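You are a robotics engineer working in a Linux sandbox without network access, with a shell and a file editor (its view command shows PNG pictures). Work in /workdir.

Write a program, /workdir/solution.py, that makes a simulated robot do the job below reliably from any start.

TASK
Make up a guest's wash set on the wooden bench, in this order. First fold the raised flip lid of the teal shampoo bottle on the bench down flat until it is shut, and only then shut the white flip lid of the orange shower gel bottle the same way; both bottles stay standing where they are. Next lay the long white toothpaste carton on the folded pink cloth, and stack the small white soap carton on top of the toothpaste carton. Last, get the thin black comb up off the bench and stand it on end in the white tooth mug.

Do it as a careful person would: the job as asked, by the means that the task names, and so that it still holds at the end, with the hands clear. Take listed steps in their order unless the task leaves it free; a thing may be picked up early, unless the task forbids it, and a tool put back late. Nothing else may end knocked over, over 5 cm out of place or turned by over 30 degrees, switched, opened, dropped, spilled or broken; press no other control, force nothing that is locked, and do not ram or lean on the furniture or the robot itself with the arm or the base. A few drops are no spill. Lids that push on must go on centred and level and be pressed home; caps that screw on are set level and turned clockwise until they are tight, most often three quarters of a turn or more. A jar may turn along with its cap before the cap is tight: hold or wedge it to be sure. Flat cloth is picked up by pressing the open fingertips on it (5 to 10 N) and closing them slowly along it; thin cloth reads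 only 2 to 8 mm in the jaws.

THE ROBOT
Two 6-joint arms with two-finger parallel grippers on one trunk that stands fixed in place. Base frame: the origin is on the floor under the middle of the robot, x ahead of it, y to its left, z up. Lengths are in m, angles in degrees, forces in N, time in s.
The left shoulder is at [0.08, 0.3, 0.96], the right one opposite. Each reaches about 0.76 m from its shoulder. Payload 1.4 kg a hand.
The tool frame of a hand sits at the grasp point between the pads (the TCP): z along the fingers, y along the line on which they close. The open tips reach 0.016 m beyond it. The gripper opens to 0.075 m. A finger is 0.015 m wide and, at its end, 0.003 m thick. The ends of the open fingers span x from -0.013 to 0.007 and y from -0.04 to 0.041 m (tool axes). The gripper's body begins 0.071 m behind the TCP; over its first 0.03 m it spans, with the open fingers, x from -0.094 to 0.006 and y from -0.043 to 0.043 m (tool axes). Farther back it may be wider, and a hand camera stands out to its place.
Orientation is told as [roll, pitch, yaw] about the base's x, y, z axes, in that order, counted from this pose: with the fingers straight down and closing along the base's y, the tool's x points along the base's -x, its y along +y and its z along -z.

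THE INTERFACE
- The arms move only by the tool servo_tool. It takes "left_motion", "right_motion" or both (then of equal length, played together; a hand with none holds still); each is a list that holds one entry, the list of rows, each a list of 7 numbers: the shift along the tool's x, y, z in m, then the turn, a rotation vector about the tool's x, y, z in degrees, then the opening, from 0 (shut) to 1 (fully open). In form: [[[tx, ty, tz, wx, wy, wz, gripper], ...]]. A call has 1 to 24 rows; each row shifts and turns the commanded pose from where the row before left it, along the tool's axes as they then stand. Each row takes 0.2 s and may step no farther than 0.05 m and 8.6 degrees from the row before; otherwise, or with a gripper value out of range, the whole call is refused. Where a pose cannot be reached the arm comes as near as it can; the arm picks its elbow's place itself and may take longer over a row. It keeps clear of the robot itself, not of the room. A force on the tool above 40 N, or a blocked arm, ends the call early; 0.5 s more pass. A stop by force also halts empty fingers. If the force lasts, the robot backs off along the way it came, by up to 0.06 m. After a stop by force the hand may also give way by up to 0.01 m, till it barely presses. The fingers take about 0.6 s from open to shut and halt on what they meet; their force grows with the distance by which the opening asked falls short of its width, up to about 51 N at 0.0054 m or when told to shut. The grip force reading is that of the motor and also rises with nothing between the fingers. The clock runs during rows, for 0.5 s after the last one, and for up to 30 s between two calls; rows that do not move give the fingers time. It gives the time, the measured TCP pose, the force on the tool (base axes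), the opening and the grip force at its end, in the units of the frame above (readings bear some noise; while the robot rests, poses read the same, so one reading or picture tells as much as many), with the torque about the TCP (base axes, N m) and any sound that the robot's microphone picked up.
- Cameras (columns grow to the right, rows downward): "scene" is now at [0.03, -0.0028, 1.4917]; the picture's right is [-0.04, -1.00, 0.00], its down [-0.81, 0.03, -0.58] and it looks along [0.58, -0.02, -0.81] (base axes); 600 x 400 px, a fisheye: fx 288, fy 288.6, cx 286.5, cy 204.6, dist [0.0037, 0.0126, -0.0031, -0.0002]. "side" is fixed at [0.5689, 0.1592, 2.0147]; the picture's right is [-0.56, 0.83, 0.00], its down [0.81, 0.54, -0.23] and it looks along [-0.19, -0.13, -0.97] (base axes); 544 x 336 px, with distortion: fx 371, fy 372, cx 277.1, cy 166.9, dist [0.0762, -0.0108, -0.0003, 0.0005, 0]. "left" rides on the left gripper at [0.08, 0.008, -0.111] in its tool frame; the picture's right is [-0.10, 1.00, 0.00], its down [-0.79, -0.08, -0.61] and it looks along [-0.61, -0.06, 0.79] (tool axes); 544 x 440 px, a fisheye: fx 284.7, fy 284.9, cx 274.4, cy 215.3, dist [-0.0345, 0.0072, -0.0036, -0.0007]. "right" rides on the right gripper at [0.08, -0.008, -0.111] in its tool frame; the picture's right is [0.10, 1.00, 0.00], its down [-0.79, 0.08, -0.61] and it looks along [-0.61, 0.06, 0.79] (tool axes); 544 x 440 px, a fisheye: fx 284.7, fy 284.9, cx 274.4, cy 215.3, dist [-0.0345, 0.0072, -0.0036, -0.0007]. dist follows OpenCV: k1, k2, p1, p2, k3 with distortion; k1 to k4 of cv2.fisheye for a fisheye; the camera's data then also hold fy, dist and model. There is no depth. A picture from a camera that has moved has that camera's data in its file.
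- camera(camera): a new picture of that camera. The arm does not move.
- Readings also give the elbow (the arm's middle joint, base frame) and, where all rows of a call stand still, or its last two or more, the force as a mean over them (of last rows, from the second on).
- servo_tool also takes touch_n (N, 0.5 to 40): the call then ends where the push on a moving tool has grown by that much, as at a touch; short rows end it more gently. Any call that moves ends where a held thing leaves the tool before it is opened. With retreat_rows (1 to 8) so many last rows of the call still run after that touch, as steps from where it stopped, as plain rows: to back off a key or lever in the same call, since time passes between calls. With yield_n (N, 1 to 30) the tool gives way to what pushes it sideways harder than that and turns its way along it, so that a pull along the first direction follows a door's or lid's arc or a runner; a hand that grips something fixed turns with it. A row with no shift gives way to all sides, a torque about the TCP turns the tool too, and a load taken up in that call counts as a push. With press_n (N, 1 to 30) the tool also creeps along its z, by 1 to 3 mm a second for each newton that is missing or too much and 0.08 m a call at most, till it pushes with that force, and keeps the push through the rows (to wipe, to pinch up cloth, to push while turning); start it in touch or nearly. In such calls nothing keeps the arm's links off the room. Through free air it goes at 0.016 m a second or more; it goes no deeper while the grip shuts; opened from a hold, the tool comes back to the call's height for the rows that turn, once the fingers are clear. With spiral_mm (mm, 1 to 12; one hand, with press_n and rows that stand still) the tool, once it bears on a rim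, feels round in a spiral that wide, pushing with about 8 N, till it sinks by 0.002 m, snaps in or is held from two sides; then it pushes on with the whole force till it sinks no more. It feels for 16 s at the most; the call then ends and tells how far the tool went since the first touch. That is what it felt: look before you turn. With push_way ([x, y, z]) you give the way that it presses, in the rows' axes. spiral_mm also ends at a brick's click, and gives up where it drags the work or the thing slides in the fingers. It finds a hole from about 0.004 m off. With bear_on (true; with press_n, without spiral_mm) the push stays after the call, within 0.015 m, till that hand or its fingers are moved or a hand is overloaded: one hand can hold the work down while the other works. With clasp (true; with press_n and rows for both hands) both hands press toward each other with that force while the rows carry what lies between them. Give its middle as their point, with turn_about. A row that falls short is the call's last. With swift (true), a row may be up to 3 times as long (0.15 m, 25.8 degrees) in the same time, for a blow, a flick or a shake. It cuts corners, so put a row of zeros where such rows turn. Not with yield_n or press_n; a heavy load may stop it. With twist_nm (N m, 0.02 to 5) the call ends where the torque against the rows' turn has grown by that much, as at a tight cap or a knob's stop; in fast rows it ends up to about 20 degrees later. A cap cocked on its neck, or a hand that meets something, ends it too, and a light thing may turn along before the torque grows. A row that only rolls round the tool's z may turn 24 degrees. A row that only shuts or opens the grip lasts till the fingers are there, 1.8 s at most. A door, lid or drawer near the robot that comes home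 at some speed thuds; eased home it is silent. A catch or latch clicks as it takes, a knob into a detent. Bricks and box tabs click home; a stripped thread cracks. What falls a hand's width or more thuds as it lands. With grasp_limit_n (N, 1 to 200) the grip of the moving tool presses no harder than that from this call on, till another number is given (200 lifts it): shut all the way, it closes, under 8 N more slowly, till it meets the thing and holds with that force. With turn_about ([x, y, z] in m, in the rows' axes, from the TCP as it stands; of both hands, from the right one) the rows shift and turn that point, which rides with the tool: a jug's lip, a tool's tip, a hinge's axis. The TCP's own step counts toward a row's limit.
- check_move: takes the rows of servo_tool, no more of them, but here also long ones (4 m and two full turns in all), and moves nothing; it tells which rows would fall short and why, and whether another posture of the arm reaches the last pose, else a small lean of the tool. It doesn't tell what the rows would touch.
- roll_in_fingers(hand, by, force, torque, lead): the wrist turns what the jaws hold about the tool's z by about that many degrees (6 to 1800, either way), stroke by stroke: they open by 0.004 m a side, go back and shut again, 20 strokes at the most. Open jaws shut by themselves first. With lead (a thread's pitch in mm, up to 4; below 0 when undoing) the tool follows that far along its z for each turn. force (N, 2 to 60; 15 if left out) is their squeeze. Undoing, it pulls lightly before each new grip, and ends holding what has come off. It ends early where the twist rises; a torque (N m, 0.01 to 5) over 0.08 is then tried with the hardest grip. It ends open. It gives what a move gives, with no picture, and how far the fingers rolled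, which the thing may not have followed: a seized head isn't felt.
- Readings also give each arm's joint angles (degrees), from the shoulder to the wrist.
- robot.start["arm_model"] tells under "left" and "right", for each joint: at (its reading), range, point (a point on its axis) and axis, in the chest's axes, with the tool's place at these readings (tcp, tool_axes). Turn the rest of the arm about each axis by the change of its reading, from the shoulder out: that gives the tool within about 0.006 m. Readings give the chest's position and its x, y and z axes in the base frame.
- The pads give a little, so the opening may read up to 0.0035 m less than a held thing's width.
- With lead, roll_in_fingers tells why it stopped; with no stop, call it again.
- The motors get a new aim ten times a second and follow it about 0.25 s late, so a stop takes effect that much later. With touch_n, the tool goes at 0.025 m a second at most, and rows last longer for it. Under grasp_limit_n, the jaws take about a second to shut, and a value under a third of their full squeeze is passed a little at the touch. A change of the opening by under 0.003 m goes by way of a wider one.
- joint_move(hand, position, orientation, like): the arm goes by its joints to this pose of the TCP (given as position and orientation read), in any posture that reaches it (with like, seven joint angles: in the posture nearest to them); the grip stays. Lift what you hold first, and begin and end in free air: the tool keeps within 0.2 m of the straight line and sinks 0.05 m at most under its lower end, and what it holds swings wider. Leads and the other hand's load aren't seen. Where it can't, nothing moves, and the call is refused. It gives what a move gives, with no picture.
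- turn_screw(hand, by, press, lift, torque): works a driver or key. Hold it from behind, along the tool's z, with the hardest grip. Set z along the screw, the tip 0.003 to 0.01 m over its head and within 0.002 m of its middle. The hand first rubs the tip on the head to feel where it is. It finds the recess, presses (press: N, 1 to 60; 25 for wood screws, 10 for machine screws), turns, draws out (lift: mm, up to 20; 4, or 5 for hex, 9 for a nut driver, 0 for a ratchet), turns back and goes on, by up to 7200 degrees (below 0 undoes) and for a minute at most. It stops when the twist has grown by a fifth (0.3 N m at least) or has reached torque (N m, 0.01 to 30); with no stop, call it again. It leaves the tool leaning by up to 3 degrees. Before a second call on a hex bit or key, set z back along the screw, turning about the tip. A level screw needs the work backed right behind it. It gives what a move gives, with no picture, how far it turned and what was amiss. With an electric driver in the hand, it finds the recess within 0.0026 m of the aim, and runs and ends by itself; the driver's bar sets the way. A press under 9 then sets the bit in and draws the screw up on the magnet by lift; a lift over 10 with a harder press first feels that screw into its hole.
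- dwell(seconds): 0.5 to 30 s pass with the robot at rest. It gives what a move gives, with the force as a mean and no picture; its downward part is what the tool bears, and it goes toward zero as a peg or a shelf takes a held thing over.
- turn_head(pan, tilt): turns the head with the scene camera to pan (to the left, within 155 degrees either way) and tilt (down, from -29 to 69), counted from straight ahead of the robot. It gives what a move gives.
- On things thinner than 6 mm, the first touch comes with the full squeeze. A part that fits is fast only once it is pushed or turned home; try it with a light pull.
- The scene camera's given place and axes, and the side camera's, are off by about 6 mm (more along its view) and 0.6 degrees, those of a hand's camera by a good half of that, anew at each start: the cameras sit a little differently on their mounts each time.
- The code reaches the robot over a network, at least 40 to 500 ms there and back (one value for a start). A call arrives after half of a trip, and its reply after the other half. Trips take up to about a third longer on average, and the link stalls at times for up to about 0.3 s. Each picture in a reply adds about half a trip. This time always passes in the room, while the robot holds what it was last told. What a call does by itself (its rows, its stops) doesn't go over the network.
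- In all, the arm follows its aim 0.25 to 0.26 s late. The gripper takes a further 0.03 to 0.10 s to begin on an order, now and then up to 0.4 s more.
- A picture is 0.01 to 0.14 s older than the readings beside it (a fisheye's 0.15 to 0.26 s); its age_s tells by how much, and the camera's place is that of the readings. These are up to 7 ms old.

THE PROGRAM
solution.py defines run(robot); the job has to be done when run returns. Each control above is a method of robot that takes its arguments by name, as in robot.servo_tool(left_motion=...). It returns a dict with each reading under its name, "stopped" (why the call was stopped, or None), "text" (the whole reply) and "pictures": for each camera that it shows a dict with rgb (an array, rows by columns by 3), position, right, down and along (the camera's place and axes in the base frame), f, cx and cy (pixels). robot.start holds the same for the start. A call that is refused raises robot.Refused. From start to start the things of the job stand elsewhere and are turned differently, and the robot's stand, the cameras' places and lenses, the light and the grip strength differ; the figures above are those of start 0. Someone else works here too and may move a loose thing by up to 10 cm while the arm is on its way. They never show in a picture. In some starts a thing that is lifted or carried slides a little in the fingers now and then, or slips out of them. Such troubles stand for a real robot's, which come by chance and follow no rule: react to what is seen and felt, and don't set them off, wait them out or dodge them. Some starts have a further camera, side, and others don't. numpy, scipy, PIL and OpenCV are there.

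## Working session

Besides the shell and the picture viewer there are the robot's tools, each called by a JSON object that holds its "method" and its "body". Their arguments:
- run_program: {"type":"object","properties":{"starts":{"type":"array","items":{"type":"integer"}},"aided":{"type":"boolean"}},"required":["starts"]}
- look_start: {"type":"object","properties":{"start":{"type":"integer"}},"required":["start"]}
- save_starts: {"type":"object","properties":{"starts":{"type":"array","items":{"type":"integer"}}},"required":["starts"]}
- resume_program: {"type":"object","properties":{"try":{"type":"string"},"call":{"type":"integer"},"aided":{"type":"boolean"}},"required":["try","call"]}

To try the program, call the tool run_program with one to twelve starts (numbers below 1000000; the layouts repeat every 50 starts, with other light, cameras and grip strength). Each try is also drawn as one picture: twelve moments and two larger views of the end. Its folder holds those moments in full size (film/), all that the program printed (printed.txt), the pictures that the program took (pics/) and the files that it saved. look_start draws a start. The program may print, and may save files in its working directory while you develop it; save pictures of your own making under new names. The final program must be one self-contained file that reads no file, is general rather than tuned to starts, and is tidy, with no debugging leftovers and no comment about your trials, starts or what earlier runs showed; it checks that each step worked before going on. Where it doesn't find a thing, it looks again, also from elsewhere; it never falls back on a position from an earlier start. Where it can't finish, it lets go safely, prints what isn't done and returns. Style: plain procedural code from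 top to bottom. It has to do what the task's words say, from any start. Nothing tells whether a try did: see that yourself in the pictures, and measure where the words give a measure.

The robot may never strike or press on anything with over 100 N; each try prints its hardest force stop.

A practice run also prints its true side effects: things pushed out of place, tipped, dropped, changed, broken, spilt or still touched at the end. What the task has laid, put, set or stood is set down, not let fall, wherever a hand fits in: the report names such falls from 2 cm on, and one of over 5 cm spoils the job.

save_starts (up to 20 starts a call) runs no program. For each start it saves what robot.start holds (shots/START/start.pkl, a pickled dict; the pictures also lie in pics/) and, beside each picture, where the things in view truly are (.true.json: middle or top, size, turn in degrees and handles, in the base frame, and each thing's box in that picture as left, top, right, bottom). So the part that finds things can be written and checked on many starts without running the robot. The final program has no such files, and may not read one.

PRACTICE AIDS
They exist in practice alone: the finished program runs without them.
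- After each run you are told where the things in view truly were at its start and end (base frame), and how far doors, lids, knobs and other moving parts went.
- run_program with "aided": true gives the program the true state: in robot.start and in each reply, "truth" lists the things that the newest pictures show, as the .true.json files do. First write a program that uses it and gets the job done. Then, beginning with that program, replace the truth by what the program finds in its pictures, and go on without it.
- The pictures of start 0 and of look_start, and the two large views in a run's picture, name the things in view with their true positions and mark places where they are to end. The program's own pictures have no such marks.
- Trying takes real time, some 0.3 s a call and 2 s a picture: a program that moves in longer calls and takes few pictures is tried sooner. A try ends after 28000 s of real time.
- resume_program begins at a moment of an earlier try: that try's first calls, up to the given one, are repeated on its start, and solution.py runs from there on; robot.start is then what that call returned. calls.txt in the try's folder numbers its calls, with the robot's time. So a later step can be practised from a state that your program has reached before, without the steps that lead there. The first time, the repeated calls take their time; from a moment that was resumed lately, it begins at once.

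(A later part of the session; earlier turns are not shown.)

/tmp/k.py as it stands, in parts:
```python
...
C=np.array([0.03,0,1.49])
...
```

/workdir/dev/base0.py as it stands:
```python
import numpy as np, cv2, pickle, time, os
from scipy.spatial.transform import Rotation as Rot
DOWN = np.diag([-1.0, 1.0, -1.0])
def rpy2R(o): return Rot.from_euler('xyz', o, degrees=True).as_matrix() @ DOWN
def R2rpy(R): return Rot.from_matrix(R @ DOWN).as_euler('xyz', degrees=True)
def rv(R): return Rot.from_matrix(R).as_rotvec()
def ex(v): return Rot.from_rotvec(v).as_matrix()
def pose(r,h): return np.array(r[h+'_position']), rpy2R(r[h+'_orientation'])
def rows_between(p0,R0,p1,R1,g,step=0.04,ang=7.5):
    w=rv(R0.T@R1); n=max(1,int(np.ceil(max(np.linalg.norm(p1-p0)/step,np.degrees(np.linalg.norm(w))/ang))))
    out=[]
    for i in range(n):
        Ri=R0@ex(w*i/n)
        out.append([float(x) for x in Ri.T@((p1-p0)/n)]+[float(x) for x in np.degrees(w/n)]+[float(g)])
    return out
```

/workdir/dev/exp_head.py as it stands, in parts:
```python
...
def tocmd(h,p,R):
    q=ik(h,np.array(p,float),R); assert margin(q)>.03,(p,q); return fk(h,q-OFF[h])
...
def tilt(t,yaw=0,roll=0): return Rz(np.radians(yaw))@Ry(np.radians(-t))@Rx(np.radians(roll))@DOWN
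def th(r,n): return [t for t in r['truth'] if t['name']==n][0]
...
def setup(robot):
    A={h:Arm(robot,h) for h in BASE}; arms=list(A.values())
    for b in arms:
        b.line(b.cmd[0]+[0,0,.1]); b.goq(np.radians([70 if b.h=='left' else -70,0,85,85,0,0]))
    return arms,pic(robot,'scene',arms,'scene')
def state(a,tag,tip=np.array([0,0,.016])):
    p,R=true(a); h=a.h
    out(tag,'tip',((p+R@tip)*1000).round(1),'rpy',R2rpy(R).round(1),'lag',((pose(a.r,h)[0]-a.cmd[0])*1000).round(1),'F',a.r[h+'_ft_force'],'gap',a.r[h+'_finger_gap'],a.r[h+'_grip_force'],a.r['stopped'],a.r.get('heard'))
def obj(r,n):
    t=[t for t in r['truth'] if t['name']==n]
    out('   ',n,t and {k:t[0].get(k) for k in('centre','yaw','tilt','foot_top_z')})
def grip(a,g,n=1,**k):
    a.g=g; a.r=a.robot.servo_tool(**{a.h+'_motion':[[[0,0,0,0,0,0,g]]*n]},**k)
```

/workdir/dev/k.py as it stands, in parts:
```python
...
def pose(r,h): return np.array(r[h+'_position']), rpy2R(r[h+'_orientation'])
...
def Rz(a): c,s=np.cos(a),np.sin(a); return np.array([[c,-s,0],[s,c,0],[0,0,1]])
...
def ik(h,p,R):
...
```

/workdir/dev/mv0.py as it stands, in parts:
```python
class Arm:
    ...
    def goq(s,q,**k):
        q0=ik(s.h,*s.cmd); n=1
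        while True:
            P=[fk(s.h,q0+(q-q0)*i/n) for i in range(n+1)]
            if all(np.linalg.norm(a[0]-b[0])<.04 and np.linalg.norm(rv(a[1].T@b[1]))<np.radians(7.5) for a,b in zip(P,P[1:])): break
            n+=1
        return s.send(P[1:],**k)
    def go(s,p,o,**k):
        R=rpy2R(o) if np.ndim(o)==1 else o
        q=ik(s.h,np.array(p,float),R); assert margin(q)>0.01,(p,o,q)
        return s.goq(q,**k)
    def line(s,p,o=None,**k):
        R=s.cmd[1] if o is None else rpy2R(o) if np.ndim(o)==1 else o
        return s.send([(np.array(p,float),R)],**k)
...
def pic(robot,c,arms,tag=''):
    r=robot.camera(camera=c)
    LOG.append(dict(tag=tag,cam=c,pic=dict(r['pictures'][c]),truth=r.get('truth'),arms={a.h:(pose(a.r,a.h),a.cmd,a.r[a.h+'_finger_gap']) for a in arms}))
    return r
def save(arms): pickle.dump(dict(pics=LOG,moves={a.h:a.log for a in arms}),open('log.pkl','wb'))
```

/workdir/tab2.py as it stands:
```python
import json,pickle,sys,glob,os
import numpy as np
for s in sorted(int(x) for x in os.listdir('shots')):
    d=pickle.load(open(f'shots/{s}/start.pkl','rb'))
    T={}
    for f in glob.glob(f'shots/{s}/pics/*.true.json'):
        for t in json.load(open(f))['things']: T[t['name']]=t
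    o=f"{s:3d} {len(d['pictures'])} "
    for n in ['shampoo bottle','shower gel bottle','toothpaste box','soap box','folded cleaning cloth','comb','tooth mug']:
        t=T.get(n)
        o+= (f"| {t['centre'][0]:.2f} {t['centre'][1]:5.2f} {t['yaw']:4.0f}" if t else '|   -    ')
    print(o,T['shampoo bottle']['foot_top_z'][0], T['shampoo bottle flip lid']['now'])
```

```bash
cd /workdir/dev; cat cam0.py vis0.py gt.py
```

```text
import numpy as np, cv2, pickle
from scipy.spatial.transform import Rotation as Rot
def camR(p):
    R=np.array([p['right'],p['down'],p['along']],float).T
    u,_,vt=np.linalg.svd(R); return u@vt
def project(p,X,R=None,t=None):
    R=camR(p) if R is None else R; t=np.array(p['position']) if t is None else t
    c=(np.asarray(X,float)-t)@R
    k=p['dist']
    if p['model']=='fisheye':
        r=np.hypot(c[...,0],c[...,1])+1e-12; th=np.arctan2(r,c[...,2]); t2=th*th
        s=th*(1+t2*(k[0]+t2*(k[1]+t2*(k[2]+t2*k[3]))))/r
        x,y=c[...,0]*s,c[...,1]*s
    else:
        a,b=c[...,0]/c[...,2],c[...,1]/c[...,2]; r2=a*a+b*b; s=1+r2*(k[0]+r2*(k[1]+r2*k[4]))
        x=a*s+2*k[2]*a*b+k[3]*(r2+2*a*a); y=b*s+k[2]*(r2+2*b*b)+2*k[3]*a*b
    return np.stack([p['f']*x+p['cx'],p['fy']*y+p['cy']],-1)
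def box_edges(c,size,yaw,n=12):
    R=Rot.from_euler('z',yaw,degrees=True).as_matrix(); out=[]
    for ax in range(3):
        o=[i for i in range(3) if i!=ax]
        for a in(-.5,.5):
            for b in(-.5,.5):
                P=np.zeros((n,3)); P[:,ax]=np.linspace(-.5,.5,n); P[:,o[0]]=a; P[:,o[1]]=b
                out.append((P*size)@R.T+c)
    return out
def draw(p,truth,S=1,R=None,t=None):
    im=cv2.resize(p['rgb'],None,fx=S,fy=S,interpolation=cv2.INTER_CUBIC).copy()
    for th in truth:
        if th['name'] in('toothpaste box','soap box','comb','shampoo bottle','shower gel bottle','tooth mug','folded cleaning cloth'):
            for e in box_edges(th['centre'],th['size'],th['yaw']):
                uv=(project(p,e,R,t)+.5)*S-.5
                cv2.polylines(im,[np.round(uv*16).astype(np.int32)],False,(0,255,0),1,cv2.LINE_AA,4)
    return im
def sheet(ims,cols,name):
    h=max(i.shape[0] for i in ims); w=max(i.shape[1] for i in ims); rows=-(-len(ims)//cols)
    W=np.zeros((rows*h,cols*w,3),np.uint8)
    for i,m in enumerate(ims):
        if m.ndim==2: m=np.dstack([m]*3)
        W[i//cols*h:i//cols*h+m.shape[0],i%cols*w:i%cols*w+m.shape[1]]=m
    cv2.imwrite(name,W[...,::-1])
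def start_truth(s):
    import glob,json
    T={}
    for f in glob.glob(f'/workdir/shots/{s%50}/pics/*.true.json'):
        for t in json.load(open(f))['things']: T[t['name']]=t
    return list(T.values())
from cam0 import *
from k import *
from scipy.spatial import ConvexHull
def step(x,a,b): return np.clip((x-a)/(b-a),0,1)
def rays(p):
    H,W=p['rgb'].shape[:2]; u,v=np.meshgrid(np.arange(W),np.arange(H))
    x=(u-p['cx'])/p['f']; y=(v-p['cy'])/p['fy']; rd=np.hypot(x,y)+1e-9; k=p['dist']
    th=np.linspace(0,1.5,400); t2=th*th
    if p['model']=='fisheye': th=np.interp(rd,th*(1+t2*(k[0]+t2*(k[1]+t2*(k[2]+t2*k[3])))),th)
    else: th=np.arctan(np.interp(rd,th*(1+t2*(k[0]+t2*(k[1]+t2*k[4]))),th))
    return np.dstack([x/rd*np.sin(th),y/rd*np.sin(th),np.cos(th)])
def colours(p):
    im=np.log(cv2.GaussianBlur(p['rgb'].astype(np.float32),(0,0),.7)+6)
    uv=np.dstack([im[...,0]-im[...,1],im[...,2]-im[...,1]]); L=im.mean(2)
    lit=L>np.log(28); c=uv[lit][::7]
    def mode(c,m):
        for r in (.25,.15,.1,.07,.07): m=np.median(c[np.linalg.norm(c-m,axis=1)<r],0)
        return m
    d=rays(p)@camR(p).T; X=np.array(p['position'])+d*((.85-p['position'][2])/np.minimum(d[...,2:],-1e-3))
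    on=(X[...,0]>.4)&(X[...,0]<1.0)&(abs(X[...,1])<.5)&lit&(L>np.log(60))
    warm=uv[...,0]-uv[...,1]
    sel=on&(warm>np.percentile(warm[on],35))
    wood=mode(uv[sel],np.median(uv[sel],0))
    g=c[((c-wood)@[1,-1]<-.25)&((c-wood)@[1,-1]>-1)&(abs((c-wood)@[1,.6])<.2)]
    grey=mode(g,np.median(g,0))
    Lw=np.median(L[sel&(np.linalg.norm(uv-wood,axis=2)<.08)])
    a=wood-grey; n=a@a
    s=(uv-grey)@a/n; t=(uv-grey)@np.array([-a[1],a[0]])/n
    return s.astype(np.float32),t.astype(np.float32),(L-Lw).astype(np.float32),(wood,grey,Lw)
if __name__=='__main__':
    np.set_printoptions(suppress=True,precision=2,linewidth=200)
    L=pickle.load(open('runs/004_start0/log.pkl','rb'))['pics']
    H=[e['pic'] for e in L if e['tag']=='hand']
    P=[H[i] for i in (0,5,14,17)]+[L[0]['pic']]
    ims=[]
    for p in P:
        s,t,l,info=colours(p); print(info)
        ims+=[p['rgb'],(np.clip(s*100+80,0,255)).astype(np.uint8),np.clip(t*120+128,0,255).astype(np.uint8)]
    sheet([cv2.resize(i,None,fx=.8,fy=.8,interpolation=cv2.INTER_AREA) for i in ims],3,'view/a.png')
    for s_ in range(0,40,4):
        d=pickle.load(open(f'shots/{s_}/start.pkl','rb'))
        for c in ('scene','left'):
            try: w,g,l=colours(d['pictures'][c])[3]; print(s_,c,w-g,g,round(float(np.exp(l))),end=' | ')
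            except Exception as e: print('x',end='')
        print()
import sys; sys.path.insert(0,'dev')
from vis0 import *
from scipy.optimize import least_squares
np.set_printoptions(suppress=True,precision=2,linewidth=200)
WOOD=np.array([.195,-.28])
def prep(p):
    im=np.log(cv2.GaussianBlur(p['rgb'].astype(np.float32),(0,0),.7)+6)
    uv=np.dstack([im[...,0]-im[...,1],im[...,2]-im[...,1]]); L=im.mean(2)
    c=uv[L>np.log(35)]
    Hh=cv2.GaussianBlur(np.histogram2d(c[:,0],c[:,1],bins=160,range=[[-.8,.8]]*2)[0],(0,0),2.5)
    sc=(Hh+1e-3)**.5*np.roll(Hh+1e-3,(-20,28),(0,1))
    g=(np.array(np.unravel_index(np.argmax(sc[50:110,50:110]),(60,60)))+50.5)/100-.8
    s=(uv-g)@WOOD/(WOOD@WOOD); t=(uv-g)@np.array([.28,.195])/(WOOD@WOOD)
    plain=(1-step(s,.5,.85))*(1-step(t,.35,.7))
    teal=(1-step(s,-1.2,-.4))*(1-step(t,-.9,-.4)); orange=step(s,1.4,2.2)
    p['maps']={k:v.astype(np.float32) for k,v in dict(plain=plain,comb=1-step(s,.65,.95),teal=np.maximum(teal,.5*plain),orange=np.maximum(orange,.5*plain),pink=step(t,.35,.8),wood=step(s,.35,.75)*(1-step(s,1.6,2.2))*(1-step(abs(t),.4,.7)),dark=1-step(L,np.log(40),np.log(75))).items()}
    p['f32']=p['rgb'].astype(np.float32)
    p['ok']=(rays(p)[...,2]>np.cos(np.radians(58))).astype(np.uint8)
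def box(sx,sy,z0,z1): return np.array([[a*sx/2,b*sy/2,z] for a in(-1,1) for b in(-1,1) for z in(z0,z1)])
def ring(a,b,z,n=2,m=32):
    t=np.arange(m)*2*np.pi/m; c,s=np.cos(t),np.sin(t)
    return np.c_[a*np.sign(c)*abs(c)**(2/n),b*np.sign(s)*abs(s)**(2/n),np.full(m,z)]
def sil(V,eye,step_=.02):
    d=V-eye; w=d.mean(0); w/=np.linalg.norm(w); a=np.cross(w,[.3,.1,1]); a/=np.linalg.norm(a); b=np.cross(w,a)
    z=np.maximum(d@w,1e-3); i=cv2.convexHull((np.c_[d@a/z,d@b/z]*1000).astype(np.float32),returnPoints=False).ravel()
    A=V[i]; B=np.roll(A,-1,0); ln=np.linalg.norm(np.cross(A-eye,B-eye),axis=1)/np.linalg.norm((A+B)/2-eye,axis=1)**2
    cum=np.r_[0,np.cumsum(ln)]; s=np.arange(step_/2,cum[-1],step_); k=np.searchsorted(cum,s)-1
    X=A[k]+(B-A)[k]*((s-cum[k])/ln[k])[:,None]; N=np.cross((B-A)[k],X-eye)
    return X,N/np.linalg.norm(N,axis=1)[:,None]
def hidden(V,X,eye,full):
    eq=ConvexHull(V).equations; o=eq[:,:3]@eye+eq[:,3]+.0004; d=(X-eye)@eq[:,:3].T
    t=-o/np.where(abs(d)<1e-12,1e-12,d); t0=np.where(d<0,t,0).max(1); t1=np.where(d>=0,t,9).min(1)
    return (t0<t1)&((t0<1)|full)
def look(m,uv): return cv2.remap(m,uv[...,0].astype(np.float32),uv[...,1].astype(np.float32),cv2.INTER_LINEAR,borderMode=cv2.BORDER_CONSTANT)
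def measure(p,cls,uv,n,D):
    ds=np.arange(-D-3,D+4); tg=n[:,::-1]*[1,-1]
    m=sum(look(p['maps'][cls],uv[:,None]+n[:,None]*ds[:,None]+k*tg[:,None]) for k in(-2,0,2))/3
    c=sum(m[:,3-k:m.shape[1]-3-k]-m[:,3+k:m.shape[1]-3+k] for k in(1,2,3))/3
    j=np.argmax(c*np.exp(-.5*(ds[3:-3]/(D*1.2))**2),1); q=c[np.arange(len(j)),j]; d=ds[3:-3][j].astype(float)
    for it in range(2):
        e=np.linspace(-2.5,2.5,11)
        col=sum(look(p['f32'],uv[:,None]+n[:,None]*(d[:,None]+e)[...,None]+k*tg[:,None]) for k in(-2,-1,0,1,2))/5
        a,b=col[:,0],col[:,-1]; f=np.clip(((col-a[:,None])*(b-a)[:,None]).sum(2)/(((b-a)**2).sum(1)[:,None]+1e-6),0,1)
        d+=2.5-np.trapezoid(f,e,axis=1)
    return d,(q>.3)&(np.linalg.norm(b-a,axis=1)>12)&(look(p['ok'],(uv+n*d[:,None])[None])[0]>0)
def finger(gap,sg,pad=0):
    V=np.array([[.007,0,.016],[.007,.003,.016],[-.004,0,.016],[-.004,.003,.016],[.007,0,-.06],[.007,.026,-.048],[.007,.026,-.06],[-.07,0,-.06],[-.07,.026,-.06]])
    return (V+[0,gap/2,0])*[1,sg,1]
def gripmask(p,P,R,gap):
    m=np.zeros(p['ok'].shape,np.uint8); eye=np.array(p['position'])
    for V in (finger(gap,1),finger(gap,-1),box(.1,.09,-.11,-.052)+[-.044,0,0],box(.06,.06,-.16,-.08)+[-.044,0,0]):
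        X,_=sil(V@R.T+P,eye,.01); cv2.fillPoly(m,[project(p,X).astype(np.int32)],1)
    p['ok']&=1-cv2.dilate(m,np.ones((21,21),np.uint8))
def bottle(w,t,h,prof):
    return [np.r_[ring(t/2*a[2],w/2*a[1],a[0],a[3]),ring(t/2*b[2],w/2*b[1],b[0],b[3])] for a,b in zip(prof,prof[1:])]
def world(truth,par):
    T={t['name']:t for t in truth}; out=[]
    def add(n,cls,parts,c,yaw): out.append((n,cls,[V@Rz(np.radians(yaw)).T+[c[0],c[1],.85] for V in parts]))
    for n,cls in(('soap box','plain'),('toothpaste box','plain'),('comb','comb')):
        t=T[n]; add(n,cls,[box(t['size'][0],t['size'][1],0,t['size'][2])],t['centre'],t['yaw'])
    t=T['tooth mug']; add('mug','plain',[np.r_[ring(par['mb'],par['mb'],0),ring(par['mt'],par['mt'],.1)]],t['centre'],0)
    for n,cls in(('shampoo bottle','teal'),('shower gel bottle','orange')):
        add(n,cls,[np.r_[ring(*par[cls][0:2],.004,2.6),ring(*par[cls][0:2],.13 if cls=='teal' else .02,2.6)]],T[n]['centre'],0)
    return out,np.array(T['shampoo bottle']['centre'])
def points(p,W,bench,R,t):
    out=[]
    for n,cls,parts in W:
        for i,V in enumerate(parts):
            X,N=sil(V,t); keep=np.ones(len(X),bool)
            if n=='shampoo bottle': keep&=X[:,2]<.975
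            if n=='shower gel bottle': keep&=X[:,2]<.866
            for n2,_,ps in W:
                for j,U in enumerate(ps):
                    if U is not V: keep&=~hidden(U,X,t,n2==n)
            out.append((n,cls,X[keep],N[keep]))
    x0,y0,y1,th=bench
    for n,A,B,o in (('front',[x0,y0],[x0,y1],[-1,0]),('left',[x0,y1],[x0+.2,y1],[0,1]),('right',[x0,y0],[x0+.4,y0],[0,-1])):
        z=.85-(th if (t[:2]-A)@o>0 else 0); X=np.c_[np.linspace(A,B,int(np.linalg.norm(np.subtract(A,B))/.012))[1:-1]]; X=np.c_[X,np.full(len(X),z)]
        N=np.cross(np.r_[np.subtract(B,A),0],X-t); N/=np.linalg.norm(N,axis=1)[:,None]; N*=np.sign(N@np.r_[o,0])[:,None]
        keep=np.ones(len(X),bool)
        for _,_,ps in W:
            for U in ps: keep&=~hidden(U,X,t,False)
        out.append((n,'wood',X[keep],N[keep]))
    return out
def obs(p,W,bench,R,t,D):
    O=[]
    for n,cls,X,N in points(p,W,bench,R,t):
        if not len(X): continue
        uv=project(p,X,R,t); ok=(look(p['ok'],uv[None])[0]>0)&((X-t)@R[:,2]>0)
        X,N,uv=X[ok],N[ok],uv[ok]
        if not len(X): continue
        J=np.stack([(project(p,X+e*1e-5,R,t)-uv)/1e-5 for e in np.eye(3)],2)
        tg=np.einsum('nij,nj->ni',J,np.cross(N,X-t)); nn=tg[:,::-1]*[1,-1]; nn/=np.linalg.norm(nn,axis=1)[:,None]
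        nn*=np.sign((np.einsum('nij,nj->ni',J,N)*nn).sum(1))[:,None]
        d,ok=measure(p,cls,uv,nn,D)
        O.append((n,X[ok],np.einsum('ni,nij->nj',nn,J)[ok],d[ok],uv[ok],nn[ok],uv))
    return O
def fit(p,W,bench,x=None,Ds=(25,20,14,10,7,4,3,3)):
    R0,t0=camR(p),np.array(p['position']); x=np.zeros(6) if x is None else x.copy(); sig=np.r_[[.02]*3,[.08]*3]
    for D in Ds:
        R,t=ex(x[3:])@R0,t0+x[:3]; O=obs(p,W,bench,R,t,D)
        X,G,d=[np.concatenate([o[i] for o in O]) for i in(1,2,3)]
        J=-np.c_[G,np.cross(X-t,G)]; dx=np.zeros(6)
        for it in range(10):
            w=1/(1+((d-J@dx)/(max(D/5,.7)))**2)/max(D/3,1)**2
            Hs=J.T@(J*w[:,None])+np.diag(sig**-2); dx=np.linalg.solve(Hs,J.T@(w*d)-x/sig**2)
        x+=dx
    return x,O,np.sqrt(np.diag(np.linalg.inv(Hs)))
def show(p,O):
    im=p['rgb'].copy(); im[p['ok']==0]//=2
    for n,X,G,d,uv,nn,alluv in O:
        for a in alluv: cv2.circle(im,tuple(np.round(a).astype(int)),1,(255,0,0),-1)
        for a,e in zip(uv,d): cv2.circle(im,tuple(np.round(a).astype(int)),1,(0,255,0) if abs(e)<1.2 else (255,255,0),-1)
    return im
par=dict(mb=.027,mt=.0345,teal=(.022,.038),orange=(.021,.034))
if __name__=='__main__':
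    L=pickle.load(open(sys.argv[1]+'/log.pkl','rb'))['pics']
    W,b=world(start_truth(int(sys.argv[1].split('start')[1])),par); bench=[b[0]-.14,b[1]-.68,b[1]+.72,.03]
    ims=[]
    for e in L[:2]:
        p=e['pic']; prep(p)
        X=np.stack(np.meshgrid(np.arange(-1,1,.0025),np.arange(.2,1.2,.0025),[.85]),-1)[:,:,0][...,[1,0,2]]
        im=look(p['rgb'],project(p,X))
        for y in bench[1:3]: cv2.line(im,(int((y+1)/.0025),0),(int((y+1)/.0025),400),(0,255,0),1)
        cv2.line(im,(0,int((bench[0]-.2)/.0025)),(800,int((bench[0]-.2)/.0025)),(0,255,0),1)
        ims.append(im)
    sheet(ims,2,'view/a.png')
```

```bash
cd /workdir/dev; cat mv0.py exp_head.py; cat exp3.py; cat exp4.py; cat t7.py
```

```text
class Arm:
    def __init__(s,robot,h):
        s.robot=robot; s.h=h; s.cmd=pose(robot.start,h); s.g=1.0; s.r=robot.start; s.log=[]
    def send(s,poses,**k):
        rows=[]; p0,R0=s.cmd
        for p,R in poses:
            rows+=rows_between(p0,R0,p,R,s.g,0.045,8.0); p0,R0=p,R
        for i in range(0,len(rows),24):
            s.r=s.robot.servo_tool(**{s.h+'_motion':[rows[i:i+24]]},**k)
            if s.r['stopped']: print('STOPPED',s.r['stopped']); break
        s.cmd=(p0,R0)
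        s.log.append((s.cmd,{k:v for k,v in s.r.items() if k not in('pictures','truth','text')}))
        return s.r
    def goq(s,q,**k):
        q0=ik(s.h,*s.cmd); n=1
        while True:
            P=[fk(s.h,q0+(q-q0)*i/n) for i in range(n+1)]
            if all(np.linalg.norm(a[0]-b[0])<.04 and np.linalg.norm(rv(a[1].T@b[1]))<np.radians(7.5) for a,b in zip(P,P[1:])): break
            n+=1
        return s.send(P[1:],**k)
    def go(s,p,o,**k):
        R=rpy2R(o) if np.ndim(o)==1 else o
        q=ik(s.h,np.array(p,float),R); assert margin(q)>0.01,(p,o,q)
        return s.goq(q,**k)
    def line(s,p,o=None,**k):
        R=s.cmd[1] if o is None else rpy2R(o) if np.ndim(o)==1 else o
        return s.send([(np.array(p,float),R)],**k)
    def show(s,tag=''):
        r=s.r;h=s.h; p,R=pose(r,h)
        print(tag,h,'cmd',s.cmd[0].round(4),'err mm',((p-s.cmd[0])*1000).round(1),'deg',np.degrees(rv(R@s.cmd[1].T)).round(1),'F',r[h+'_ft_force'],'gap',r[h+'_finger_gap'],r[h+'_grip_force'],r['stopped'],r['clock'],[l for l in r['text'].split('\n') if 'sound' in l or 'hear' in l])
LOG=[]
def pic(robot,c,arms,tag=''):
    r=robot.camera(camera=c)
    LOG.append(dict(tag=tag,cam=c,pic=dict(r['pictures'][c]),truth=r.get('truth'),arms={a.h:(pose(a.r,a.h),a.cmd,a.r[a.h+'_finger_gap']) for a in arms}))
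    return r
def save(arms): pickle.dump(dict(pics=LOG,moves={a.h:a.log for a in arms}),open('log.pkl','wb'))
OFF={'right':np.radians([-0.53,1.07,-1.21,1.3,-0.33,-0.32]),'left':np.radians([-0.72,0.73,-0.02,0.29,-1.8,1.03])}
def tocmd(h,p,R):
    q=ik(h,np.array(p,float),R); assert margin(q)>.03,(p,q); return fk(h,q-OFF[h])
def true(a): return fk(a.h,ik(a.h,*pose(a.r,a.h))+OFF[a.h])
def tilt(t,yaw=0,roll=0): return Rz(np.radians(yaw))@Ry(np.radians(-t))@Rx(np.radians(roll))@DOWN
def th(r,n): return [t for t in r['truth'] if t['name']==n][0]
def out(*a): print(*a,file=F,flush=True)
F=open('out.txt','w')
def setup(robot):
    A={h:Arm(robot,h) for h in BASE}; arms=list(A.values())
    for b in arms:
        b.line(b.cmd[0]+[0,0,.1]); b.goq(np.radians([70 if b.h=='left' else -70,0,85,85,0,0]))
    return arms,pic(robot,'scene',arms,'scene')
def state(a,tag,tip=np.array([0,0,.016])):
    p,R=true(a); h=a.h
    out(tag,'tip',((p+R@tip)*1000).round(1),'rpy',R2rpy(R).round(1),'lag',((pose(a.r,h)[0]-a.cmd[0])*1000).round(1),'F',a.r[h+'_ft_force'],'gap',a.r[h+'_finger_gap'],a.r[h+'_grip_force'],a.r['stopped'],a.r.get('heard'))
def obj(r,n):
    t=[t for t in r['truth'] if t['name']==n]
    out('   ',n,t and {k:t[0].get(k) for k in('centre','yaw','tilt','foot_top_z')})
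def grip(a,g,n=1,**k):
    a.g=g; a.r=a.robot.servo_tool(**{a.h+'_motion':[[[0,0,0,0,0,0,g]]*n]},**k)
OFF={'right':np.radians([-0.53,1.07,-1.21,1.3,-0.33,-0.32]),'left':np.radians([-0.72,0.73,-0.02,0.29,-1.8,1.03])}
def tocmd(h,p,R):
    q=ik(h,np.array(p,float),R); assert margin(q)>.03,(p,q); return fk(h,q-OFF[h])
def true(a): return fk(a.h,ik(a.h,*pose(a.r,a.h))+OFF[a.h])
def tilt(t,yaw=0,roll=0): return Rz(np.radians(yaw))@Ry(np.radians(-t))@Rx(np.radians(roll))@DOWN
def th(r,n): return [t for t in r['truth'] if t['name']==n][0]
def out(*a): print(*a,file=F,flush=True)
F=open('out.txt','w')
def run(robot):
    A={h:Arm(robot,h) for h in BASE}; arms=list(A.values()); L,a=arms
    for b in arms:
        b.line(b.cmd[0]+[0,0,.1]); b.goq(np.radians([70 if b.h=='left' else -70,0,85,85,0,0]))
    r=pic(robot,'scene',arms,'scene')
    R=tilt(65); tip=np.array([.003,0,.016])
    a.g=.13
    a.go(*tocmd('right',[.33,-.3,1.12],R))
    for n in ('shampoo bottle flip lid','shower gel bottle flip lid'):
        piv=np.array(th(r,n)['pivot'])
        def at(x,z): return tocmd('right',piv+[x,0,z]-R@tip,R)
        a.go(*at(-.06,.06)); pic(robot,'right',arms,'hand')
        a.go(*at(-.04,.028)); pic(robot,'right',arms,'hand')
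        path=[(-.02,.028),(-.01,.031),(0,.033),(.01,.032),(.02,.027),(.027,.02),(.03,.014),(.03,.01),(.03,.006),(.03,.002),(.03,-.002),(.03,-.006),(.03,-.01),(.03,-.014),(.03,-.018)]
        for i,(x,z) in enumerate(path):
            a.send([at(x,z)]); p,Rt=true(a)
            rr=pic(robot,'side',arms,'side') if i%2==0 else a.r
            out(n[:7],x,z,'tip',((p+Rt@tip-piv)*1000).round(1),'F',a.r['right_ft_force'],a.r['stopped'],[(t['now'],t['pivot']) for t in rr['truth'] if t['name']==n],{k:v for k,v in a.r.items() if k not in robot.start and 'allow' not in k})
            if 'click' in a.r['text']: break
        pic(robot,'right',arms,'hand')
        a.line(*at(.03,.04)); a.line(*at(-.06,.06)); rr=pic(robot,'right',arms,'hand'); out([(t['now'],t['pivot']) for t in rr['truth'] if t['name']==n])
    save(arms)
def run(robot):
    arms,r=setup(robot); L,a=arms
    c=th(r,'comb'); yaw=c['yaw']; ax=Rz(np.radians(yaw))[:,0]; C=np.array(c['centre'])
    a.go(*tocmd('right',[.33,-.3,1.0],tilt(0)))
    def pick(beta,roll,limit,depth=.007,keep=False):
        R=tilt(-beta,yaw,0); R=ex(ax*np.radians(roll))@R
        low=min((R@np.array(v))[2] for v in([-.004,0,.016],[.007,0,.016]))
        G=C+ax*.06; G[2]=.85; tipxy=R@np.array([0,0,.016]); tipxy[2]=low
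        at=lambda z:tocmd('right',G+[0,0,z]-tipxy,R)
        a.g=.75
        a.go(*at(.06)); a.line(*at(.015)); state(a,'hover'); pic(robot,'right',arms,'hand')
        for z in(.006,.002,-.002,-depth): a.line(*at(z)); state(a,'z%.3f'%z)
        grip(a,0,2,grasp_limit_n=limit); state(a,'shut'); obj(pic(robot,'side',arms),'comb')
        a.line(*at(.03)); state(a,'lift'); obj(pic(robot,'right',arms,'hand'),'comb')
        if keep: return R,G-tipxy
        a.line(*at(.0)); grip(a,.75); a.line(*at(.06)); r=pic(robot,'side',arms); obj(r,'comb'); C[:]=th(r,'comb')['centre']
    pick(25,0,200); pick(25,3,200); pick(10,-3,15)
    R,P=pick(25,0,30,keep=True)
    end=R.T@(C-ax*.0875-P); out('end in tool',end)
    a.line(*tocmd('right',P+[-.04,-.05,.12],R))
    M=np.array(th(r,'tooth mug')['centre']); R2=tilt(65,20)
    a.go(*tocmd('right',[.36,-.3,1.12],R2)); state(a,'up'); obj(pic(robot,'right',arms,'hand'),'comb')
    at=lambda z:tocmd('right',np.array([M[0],M[1],z])-R2@end,R2)
    a.go(*at(.975)); obj(pic(robot,'right',arms,'hand'),'comb')
    for z in (.93,.88,.868,.862,.857,.852):
        a.line(*at(z)); state(a,'z%.3f'%z)
    obj(pic(robot,'right',arms,'hand'),'comb')
    grip(a,.9,2); state(a,'open'); obj(pic(robot,'right',arms,'hand'),'comb')
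    a.line(a.cmd[0]+[-.03,0,.06]); obj(pic(robot,'right',arms,'hand'),'comb')
    save(arms)
import sys; sys.path.insert(0,'dev')
from gt import *
par['mb']=.0285; par['mt']=.035
run=sys.argv[1]
L=[e for e in pickle.load(open(run+'/log.pkl','rb'))['pics'] if e['tag']=='hand']
W,b=world(start_truth(int(run.split('start')[1])),par); bench=[b[0]-.13,b[1]+.1-.765,b[1]+.1+.765,.03]
names=[w[0] for w in W]+['front','left','right']
rows=[]
for i,e in enumerate(L):
    p=e['pic']; prep(p); (P,R),cmd,gap=e['arms'][e['cam']]; gripmask(p,P,R,gap)
    x,O,sd=fit(p,W,bench); t=np.array(p['position'])+x[:3]
    O=obs(p,W,bench,ex(x[3:])@camR(p),t,3)
    rows.append((e['cam'],P,R,t,x,O))
def torque(h,q):
    p,R,J,A=fk(h,q,True); ms=[((J[1]+J[2])/2,1.2),((J[2]+J[3])/2,.9),((J[3]+J[4])/2,.5),(J[4],.4),(J[4]+R[:,2]*.07,.6)]
    return np.array([sum(np.cross(c-J[j],[0,0,-9.81*m])@A[j] for c,m in ms[[0,0,1,2,3,4][j]:]) for j in range(6)])
def solve(sq,sag,sp=0.0001,verbose=False):
    n=len(L); nb=2*18; no=len(names)*8; N=nb+no+12*n
    sig=np.r_[np.tile(np.r_[[.04]*6,[.004]*3,[.007]*3,np.array([0,.003,.005,.02,.03,0])*sag+1e-9],2),np.tile([.0006,.0006,.0003,.002,.002,.008,.0007,1e-6],len(names)),np.tile(np.r_[[sq]*6,[sp]*3,[sp*5]*3],n)]
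    for k in range(len(W),len(names)): sig[nb+8*k:nb+8*k+8]=[.003,.003,.003,1e-5,1e-5,1e-5,1e-5,1e-6]
    Js=[];ds=[];Ms=[]
    for i,(h,P,R,t,x,O) in enumerate(rows):
        q=ik(h,P,R); _,_,Jp,A=fk(h,q,True); Tj=np.array([np.r_[np.cross(a,t-o),a] for a,o in zip(A,Jp)]).T
        M=np.zeros((6,N)); o=18*(h=='right'); M[:,o:o+6]=Tj; M[:3,o+6:o+9]=R; M[3:,o+9:o+12]=R; M[:,o+12:o+18]=Tj*torque(h,q)
        k=nb+no+12*i; M[:,k:k+6]=Tj; M[:,k+6:k+12]=np.eye(6); M[:3,k+9:k+12]=np.array([np.cross(a,t-P) for a in np.eye(3)]).T; Ms.append(M)
        for nme,X,G,d,_,_,_ in O:
            Jc=-np.c_[G,np.cross(X-t,G)]; J=Jc@M; k=names.index(nme); c=np.concatenate(W[k][2]).mean(0) if k<len(W) else np.zeros(3)
            J[:,nb+8*k:nb+8*k+7]=np.c_[G,np.cross(X-c,G),np.linalg.norm(G,axis=1)]
            Js.append(J); ds.append(d+Jc@x)
    J=np.concatenate(Js); d=np.concatenate(ds); z=np.zeros(N)
    for it in range(25):
        s=max(.5,4*.7**it); r=d-J@z; w=1/(1+(r/s)**2)/s**2*.5
        z=np.linalg.solve(J.T@(J*w[:,None])+np.diag(sig**-2),J.T@(w*d))
    r=d-J@z; print('sq %.2f sag %d sp %.1f: median |r| %.3f cost %.0f prior %.0f'%(np.degrees(sq),sag,sp*1000,np.median(abs(r)),np.log1p((r/.5)**2).sum()*.5,((z/sig)**2).sum()))
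    if verbose:
        for o in(0,18): print(' off',np.degrees(z[o:o+6]),'mount',z[o+6:o+9]*1000,np.degrees(z[o+9:o+12]),'sag',np.degrees(z[o+12:o+18]))
        for k,nme in enumerate(names): print('  ',nme,z[nb+8*k:nb+8*k+3]*1000,np.degrees(z[nb+8*k+3:nb+8*k+6]),round(z[nb+8*k+6]*1000,2))
        for i,(h,P,R,t,x,O) in enumerate(rows):
            y=Ms[i]@z; k=nb+no+12*i; print('  ',h[0],np.degrees(ik(h,P,R)).round(0),'res',np.degrees(z[k:k+6]).round(1),(z[k+6:k+9]*1000).round(1),np.degrees(z[k+9:k+12]).round(1),'rot',np.degrees(y[3:]).round(1),'tcp',((y[:3]+np.cross(y[3:],P-t))*1000).round(0))
for sq,sag,sp in((1e-5,0,1e-5),(1e-5,1,1e-5),(.002,1,1e-5),(.005,1,1e-5),(.01,1,1e-5),(1e-5,1,.001),(1e-5,1,.002)): solve(sq,sag,sp)
solve(.005,1,.001,True)
```

```bash
cd /workdir; python tab2.py; cat shots/0/pics/*scene.true.json | python -m json.tool | head -150; ls shots/0 shots/0/pics
```

```text
  0 4 | 0.51 -0.10   90| 0.51  0.02   90| 0.46  0.47   40| 0.41  0.20   90| 0.57  0.25   33| 0.41 -0.10  -87| 0.51 -0.25   41 0.85 110.0
  1 4 | 0.61 -0.25   90| 0.61 -0.13   90| 0.56  0.29    6| 0.52  0.05   90| 0.73  0.10   89| 0.55 -0.17  -92| 0.56 -0.39  -22 0.85 110.0
  2 4 | 0.61 -0.15   90| 0.61 -0.03   90| 0.61  0.36  179| 0.52  0.15   90| 0.65  0.17   90| 0.53 -0.06  -98| 0.70 -0.28  -94 0.85 110.0
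  3 4 | 0.61 -0.15   90| 0.61 -0.03   90| 0.58  0.40   53| 0.52  0.15   90| 0.67  0.19  -94| 0.51 -0.06  -93| 0.57 -0.38  142 0.85 110.0
  4 4 | 0.51 -0.25   90| 0.51 -0.13   90| 0.61  0.24  152| 0.41  0.05   90| 0.56  0.05 -169| 0.41 -0.24   86| 0.59 -0.30    5 0.85 110.0
  5 4 | 0.51 -0.10   90| 0.51  0.02   90| 0.52  0.43 -153| 0.41  0.24   82| 0.57  0.24  -85| 0.45 -0.05  -87| 0.43 -0.21 -151 0.85 110.0
  6 4 | 0.51 -0.15   90| 0.51 -0.03   90| 0.51  0.37   15| 0.41  0.15   90| 0.60  0.19   45| 0.42 -0.03   70| 0.62 -0.23   56 0.85 110.0
  7 4 | 0.46 -0.15   90| 0.46 -0.03   90| 0.53  0.47  -81| 0.38  0.11   85| 0.54  0.18   88| 0.38 -0.11  -85| 0.56 -0.28  101 0.85 110.0
  8 4 | 0.51 -0.15   90| 0.51 -0.03   90| 0.59  0.35   20| 0.41  0.15   90| 0.62  0.18   93| 0.40 -0.04   96| 0.55 -0.27  -10 0.85 110.0
  9 4 | 0.61 -0.15   90| 0.61 -0.03   90| 0.73  0.34 -161| 0.52  0.15   90| 0.65  0.17   90| 0.53 -0.04  -98| 0.57 -0.38  142 0.85 110.0
 10 4 | 0.51 -0.20   90| 0.51 -0.08   90| 0.50  0.38  123| 0.40  0.08   89| 0.62  0.15  122| 0.41 -0.17   82| 0.62 -0.39   82 0.85 110.0
 11 4 | 0.61 -0.15   90| 0.61 -0.03   90| 0.58  0.40  170| 0.52  0.15   90| 0.72  0.18  -74| 0.52 -0.04  105| 0.56 -0.30 -170 0.85 110.0
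 12 4 | 0.61 -0.15   90| 0.61 -0.03   90| 0.67  0.40  113| 0.52  0.15   90| 0.70  0.18    8| 0.54 -0.09   91| 0.54 -0.38  -10 0.85 110.0
 13 4 | 0.51 -0.15   90| 0.51 -0.03   90| 0.46  0.41 -101| 0.41  0.15   90| 0.57  0.18   84| 0.42 -0.07   90| 0.56 -0.31  138 0.85 110.0
 14 4 | 0.51 -0.10   90| 0.51  0.02   90| 0.50  0.46   -3| 0.41  0.20   90| 0.60  0.31  101| 0.42 -0.05  -93| 0.52 -0.33   80 0.85 110.0
 15 4 | 0.61 -0.15   90| 0.61 -0.03   90| 0.66  0.41 -122| 0.52  0.15   90| 0.71  0.19  -60| 0.53 -0.09  -81| 0.53 -0.34    5 0.85 110.0
 16 4 | 0.46 -0.15   90| 0.46 -0.03   90| 0.48  0.43   27| 0.38  0.13   72| 0.57  0.17  -88| 0.37 -0.06  -70| 0.56 -0.35  133 0.85 110.0
 17 4 | 0.51 -0.10   90| 0.51  0.02   90| 0.47  0.46    8| 0.41  0.20   90| 0.59  0.23 -114| 0.42 -0.01   72| 0.48 -0.22  128 0.85 110.0
 18 4 | 0.51 -0.15   90| 0.51 -0.03   90| 0.51  0.44   86| 0.43  0.10   36| 0.60  0.18   88| 0.42 -0.07   90| 0.59 -0.30  140 0.85 110.0
 19 4 | 0.51 -0.15   90| 0.51 -0.03   90| 0.48  0.38  -36| 0.41  0.15   90| 0.55  0.17   90| 0.42 -0.06   80| 0.60 -0.31 -167 0.85 110.0
 20 4 | 0.61 -0.15   90| 0.61 -0.03   90| 0.69  0.34 -178| 0.52  0.15   90| 0.65  0.17   90| 0.50 -0.09   93| 0.51 -0.26 -165 0.85 110.0
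 21 4 | 0.46 -0.20   90| 0.46 -0.08   90| 0.49  0.41  117| 0.36  0.16  103| 0.54  0.13  -70| 0.36 -0.06  -92| 0.44 -0.29 -163 0.85 110.0
 22 4 | 0.51 -0.15   90| 0.51 -0.03   90| 0.59  0.41  -81| 0.47  0.26  152| 0.64  0.19   -6| 0.42 -0.07   90| 0.42 -0.33   35 0.85 110.0
 23 4 | 0.51 -0.15   90| 0.51 -0.03   90| 0.49  0.38 -140| 0.41  0.15   90| 0.60  0.20   89| 0.40 -0.13   90| 0.61 -0.22  165 0.85 110.0
 24 4 | 0.61 -0.15   90| 0.61 -0.03   90| 0.66  0.36   85| 0.52  0.12   99| 0.68  0.14    3| 0.51 -0.12   92| 0.71 -0.33 -127 0.85 110.0
 25 4 | 0.51 -0.15   90| 0.51 -0.03   90| 0.49  0.37  -51| 0.41  0.15   90| 0.55  0.17   90| 0.45 -0.07  -90| 0.56 -0.30  107 0.85 110.0
 26 4 | 0.61 -0.15   90| 0.61 -0.03   90| 0.63  0.40   38| 0.52  0.15   90| 0.74  0.18   -3| 0.51 -0.19  101| 0.62 -0.31 -103 0.85 110.0
 27 4 | 0.51 -0.15   90| 0.51 -0.03   90| 0.48  0.39  142| 0.42  0.20   86| 0.63  0.18  -78| 0.42 -0.15  -84| 0.64 -0.22 -134 0.85 110.0
 28 4 | 0.61 -0.15   90| 0.61 -0.03   90| 0.66  0.42 -111| 0.52  0.15   90| 0.67  0.17 -163| 0.53 -0.10   91| 0.57 -0.33    8 0.85 110.0
 29 4 | 0.51 -0.10   90| 0.51  0.02   90| 0.56  0.45   62| 0.41  0.20   90| 0.55  0.22   90| 0.42 -0.00   80| 0.61 -0.20 -120 0.85 110.0
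 30 4 | 0.51 -0.15   90| 0.51 -0.03   90| 0.56  0.41 -106| 0.41  0.15   90| 0.56  0.14 -162| 0.40 -0.06  -96| 0.61 -0.28  -47 0.85 110.0
 31 4 | 0.51 -0.15   90| 0.51 -0.03   90| 0.46  0.45   88| 0.41  0.15   90| 0.55  0.17   90| 0.43 -0.07   98| 0.62 -0.16  118 0.85 110.0
 32 4 | 0.51 -0.15   90| 0.51 -0.03   90| 0.58  0.34  -12| 0.41  0.15   90| 0.56  0.16   -7| 0.42 -0.07   90| 0.63 -0.23 -175 0.85 110.0
 33 4 | 0.61 -0.15   90| 0.61 -0.03   90| 0.60  0.35   26| 0.52  0.15   90| 0.69  0.18  114| 0.54 -0.05  -99| 0.51 -0.32   87 0.85 110.0
 34 4 | 0.51 -0.10   90| 0.51  0.02   90| 0.46  0.43 -138| 0.40  0.24  -89| 0.55  0.22   90| 0.42 -0.06  -87| 0.56 -0.33  -15 0.85 110.0
 35 4 | 0.61 -0.15   90| 0.61 -0.03   90| 0.59  0.44   22| 0.54  0.15  -49| 0.73  0.21 -113| 0.52 -0.07   90| 0.60 -0.34  -86 0.85 110.0
 36 4 | 0.46 -0.15   90| 0.46 -0.03   90| 0.44  0.38   69| 0.36  0.15   90| 0.52  0.15    3| 0.39 -0.19  100| 0.55 -0.18   24 0.85 110.0
 37 4 | 0.51 -0.15   90| 0.51 -0.03   90| 0.56  0.37  160| 0.41  0.18  -76| 0.57  0.13    2| 0.41 -0.05   88| 0.49 -0.34  -35 0.85 110.0
 38 4 | 0.61 -0.25   90| 0.61 -0.13   90| 0.60  0.34  108| 0.52  0.05   90| 0.67  0.08  -27| 0.52 -0.17   90| 0.56 -0.39  137 0.85 110.0
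 39 4 | 0.46 -0.20   90| 0.46 -0.08   90| 0.49  0.39 -161| 0.36  0.10   90| 0.58  0.16  -13| 0.36 -0.17 -103| 0.56 -0.26 -169 0.85 110.0
{
    "time_s": 0.0,
    "things": [
        {
            "name": "shampoo bottle flip lid",
            "centre": [
                0.478,
                -0.1,
                1.064
            ],
            "handles": [
                [
                    0.475,
                    -0.1,
                    1.086
                ]
            ],
            "moves": "turns",
            "axis": [
                0.0,
                -1.0,
                0.0
            ],
            "pivot": [
                0.489,
                -0.1,
                1.046
            ],
            "now": 110.0,
            "shut_open": [
                0.0,
                150.0
            ],
            "box": [
                313,
                143,
                332,
                155
            ]
        },
        {
            "name": "shower gel bottle flip lid",
            "centre": [
                0.48,
                0.02,
                1.044
            ],
            "handles": [
                [
                    0.476,
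                    0.02,
                    1.065
                ]
            ],
            "moves": "turns",
            "axis": [
                0.0,
                -1.0,
                0.0
            ],
            "pivot": [
                0.49,
                0.02,
                1.027
            ],
            "now": 110.0,
            "shut_open": [
                0.0,
                150.0
            ],
            "box": [
                260,
                150,
                276,
                161
            ]
        },
        {
            "name": "toothpaste box",
            "centre": [
                0.464,
                0.471,
                0.869
            ],
            "size": [
                0.185,
                0.042,
                0.038
            ],
            "yaw": 40.0,
            "tilt": 0,
            "foot_top_z": [
                0.85,
                0.888
            ],
            "box": [
                104,
                186,
                136,
                240
            ]
        },
        {
            "name": "folded cleaning cloth",
            "centre": [
                0.575,
                0.254,
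                0.86
            ],
            "size": [
                0.161,
                0.168,
                0.02
            ],
            "yaw": 33.0,
            "tilt": 0,
            "foot_top_z": [
                0.849,
                0.871
            ],
            "box": [
                168,
                154,
                229,
                211
            ]
        },
        {
            "name": "soap box",
            "centre": [
                0.415,
                0.2,
                0.867
            ],
            "size": [
                0.092,
                0.062,
                0.034
            ],
            "yaw": 90.0,
            "tilt": 0,
            "foot_top_z": [
                0.85,
                0.884
            ],
            "box": [
                184,
                212,
                222,
                239
shots/0:
pics
start.pkl

shots/0/pics:
000_left.json
000_left.png
000_left.true.json
000_right.json
000_right.png
000_right.true.json
000_scene.json
000_scene.png
000_scene.true.json
000_side.json
000_side.png
000_side.true.json
```

View /workdir/start0/pics/000_scene.png

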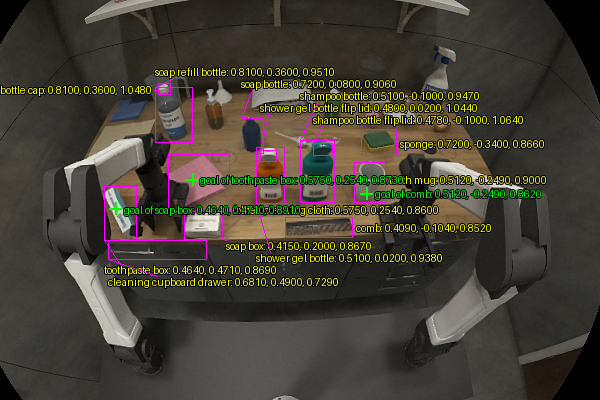

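```bash
cd /workdir; cat > dev/exp5.py <<'EOF'
def run(robot):
    arms,r=setup(robot); a,Rr=arms
    def T(n):
        r=pic(robot,'side',arms,'side'); obj(r,n); t=[t for t in r['truth'] if t['name']==n]
        if not t: r=pic(robot,'scene',arms,'scene'); obj(r,n)
        return th(r,n)
    def head(yaw,want): return min((yaw+k*180 for k in(-2,-1,0,1,2)),key=lambda y:abs(y-want))
    def pick(n,tl,off,want,limit,dz=0.003):
        t=T(n); y=head(t['yaw'],want); R=tilt(tl,y); ax=Rz(np.radians(y))[:,0]
        a.g=1; a.go(*tocmd('left',np.array(t['centre'])-ax*off+[0,0,.05]-R[:,2]*.07,R)); pic(robot,'left',arms,'hand')
        t=T(n); y=head(t['yaw'],want); R=tilt(tl,y); ax=Rz(np.radians(y))[:,0]; P=np.array(t['centre'])-ax*off+[0,0,dz]
        a.line(*tocmd('left',P+[0,0,.025]-R[:,2]*.025,R)); pic(robot,'left',arms,'hand')
        a.line(*tocmd('left',P,R)); state(a,'at'); grip(a,0,2,grasp_limit_n=limit); state(a,'shut'); T(n)
        a.line(*tocmd('left',P+[0,0,.05],R)); state(a,'lift'); pic(robot,'left',arms,'held'); T(n)
    def place(n,C,tl,off,y,zs,dz=0.003):
        R=tilt(tl,y); ax=Rz(np.radians(y))[:,0]; P=np.array(C)-ax*off+[0,0,dz]
        a.line(*tocmd('left',P+[0,0,.04],R)); state(a,'over'); pic(robot,'left',arms,'held'); T(n)
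        for z in zs:
            a.line(*tocmd('left',P+[0,0,z],R)); state(a,'z%.3f'%z); T(n)
        grip(a,1,2); state(a,'open'); T(n)
        a.line(*tocmd('left',P+[0,0,.05]-R[:,2]*.06,R)); pic(robot,'left',arms,'hand'); T(n)
    pick('toothpaste box',20,.03,30,20)
    place('toothpaste box',[.55,.47,.869],20,.03,-65,(.005,0,-.004))
    t=T('toothpaste box'); y=head(t['yaw']-90,20); C=np.array(t['centre']); C[2]=.888
    tip=np.array([.005,0,.015])
    def at(d,z,dy): 
        R=tilt(45,y+dy); return tocmd('left',C+Rz(np.radians(y))[:,0]*d+[0,0,z]-R@tip,R)
    a.g=1; a.go(*at(.005,.04,0)); a.line(*at(.005,0,0)); state(a,'touch',tip); a.line(*at(.005,-.012,0)); state(a,'press',tip); T('toothpaste box')
    for d,dy in((-.02,0),(-.045,0),(-.06,15),(-.07,30)):
        a.line(*at(d,-.012,dy)); state(a,'drag',tip); T('toothpaste box')
    a.line(*at(-.07,.06,30)); T('toothpaste box')
    pick('toothpaste box',30,.05,-30,20)
    c=T('folded cleaning cloth')['centre']
    a.line(a.cmd[0]+[0,0,.03])
    place('toothpaste box',[c[0],c[1],.889],30,.05,-10,(.01,.005,0,-.005,-.01,-.015))
    T('folded cleaning cloth')
    pick('soap box',30,.0,-90,20)
    t=T('toothpaste box'); a.line(a.cmd[0]+[0,0,.04])
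    place('soap box',np.array(t['centre'])+[0,0,.036],30,0,head(t['yaw'],0),(.005,0,-.004))
    T('toothpaste box')
    a.line(a.cmd[0]+[0,0,.05]); a.goq(np.radians([70,0,85,85,0,0])); pic(robot,'scene',arms,'scene')
    save(arms)
EOF
cat dev/base0.py dev/kin0.py dev/mv0.py dev/exp_head.py dev/exp5.py > solution.py
cat > dev/t10.py <<'EOF'
import sys; sys.path.insert(0,'dev')
from k import *
np.set_printoptions(suppress=True,precision=2,linewidth=200)
for run in sys.argv[1:]:
  M=pickle.load(open(run+'/log.pkl','rb'))['moves']
  for h in M:
    qc=np.array([ik(h,*c) for c,r in M[h]]); qm=np.array([ik(h,*pose(r,h)) for c,r in M[h]])
    if len(qc)<8: continue
    d=np.degrees(np.diff(qc,axis=0)); lag=np.degrees(qc-qm)[1:]
    print(run,h,len(d))
    for j in range(6):
        up=lag[d[:,j]>2,j]; dn=lag[d[:,j]<-2,j]
        f=lambda v:'%5.2f+-%.2f(%d)'%(np.median(v),1.48*np.median(abs(v-np.median(v))),len(v)) if len(v) else '-'
        print('  j',j,'up',f(up),'down',f(dn))
EOF
python dev/t10.py runs/004_start0 runs/005_start0 runs/006_start0
```

```text
Traceback (most recent call last):
  File "/workdir/dev/t10.py", line 7, in <module>
    qc=np.array([ik(h,*c) for c,r in M[h]]); qm=np.array([ik(h,*pose(r,h)) for c,r in M[h]])
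ValueError: setting an array element with a sequence. The requested array has an inhomogeneous shape after 1 dimensions. The detected shape was (46,) + inhomogeneous part.
```

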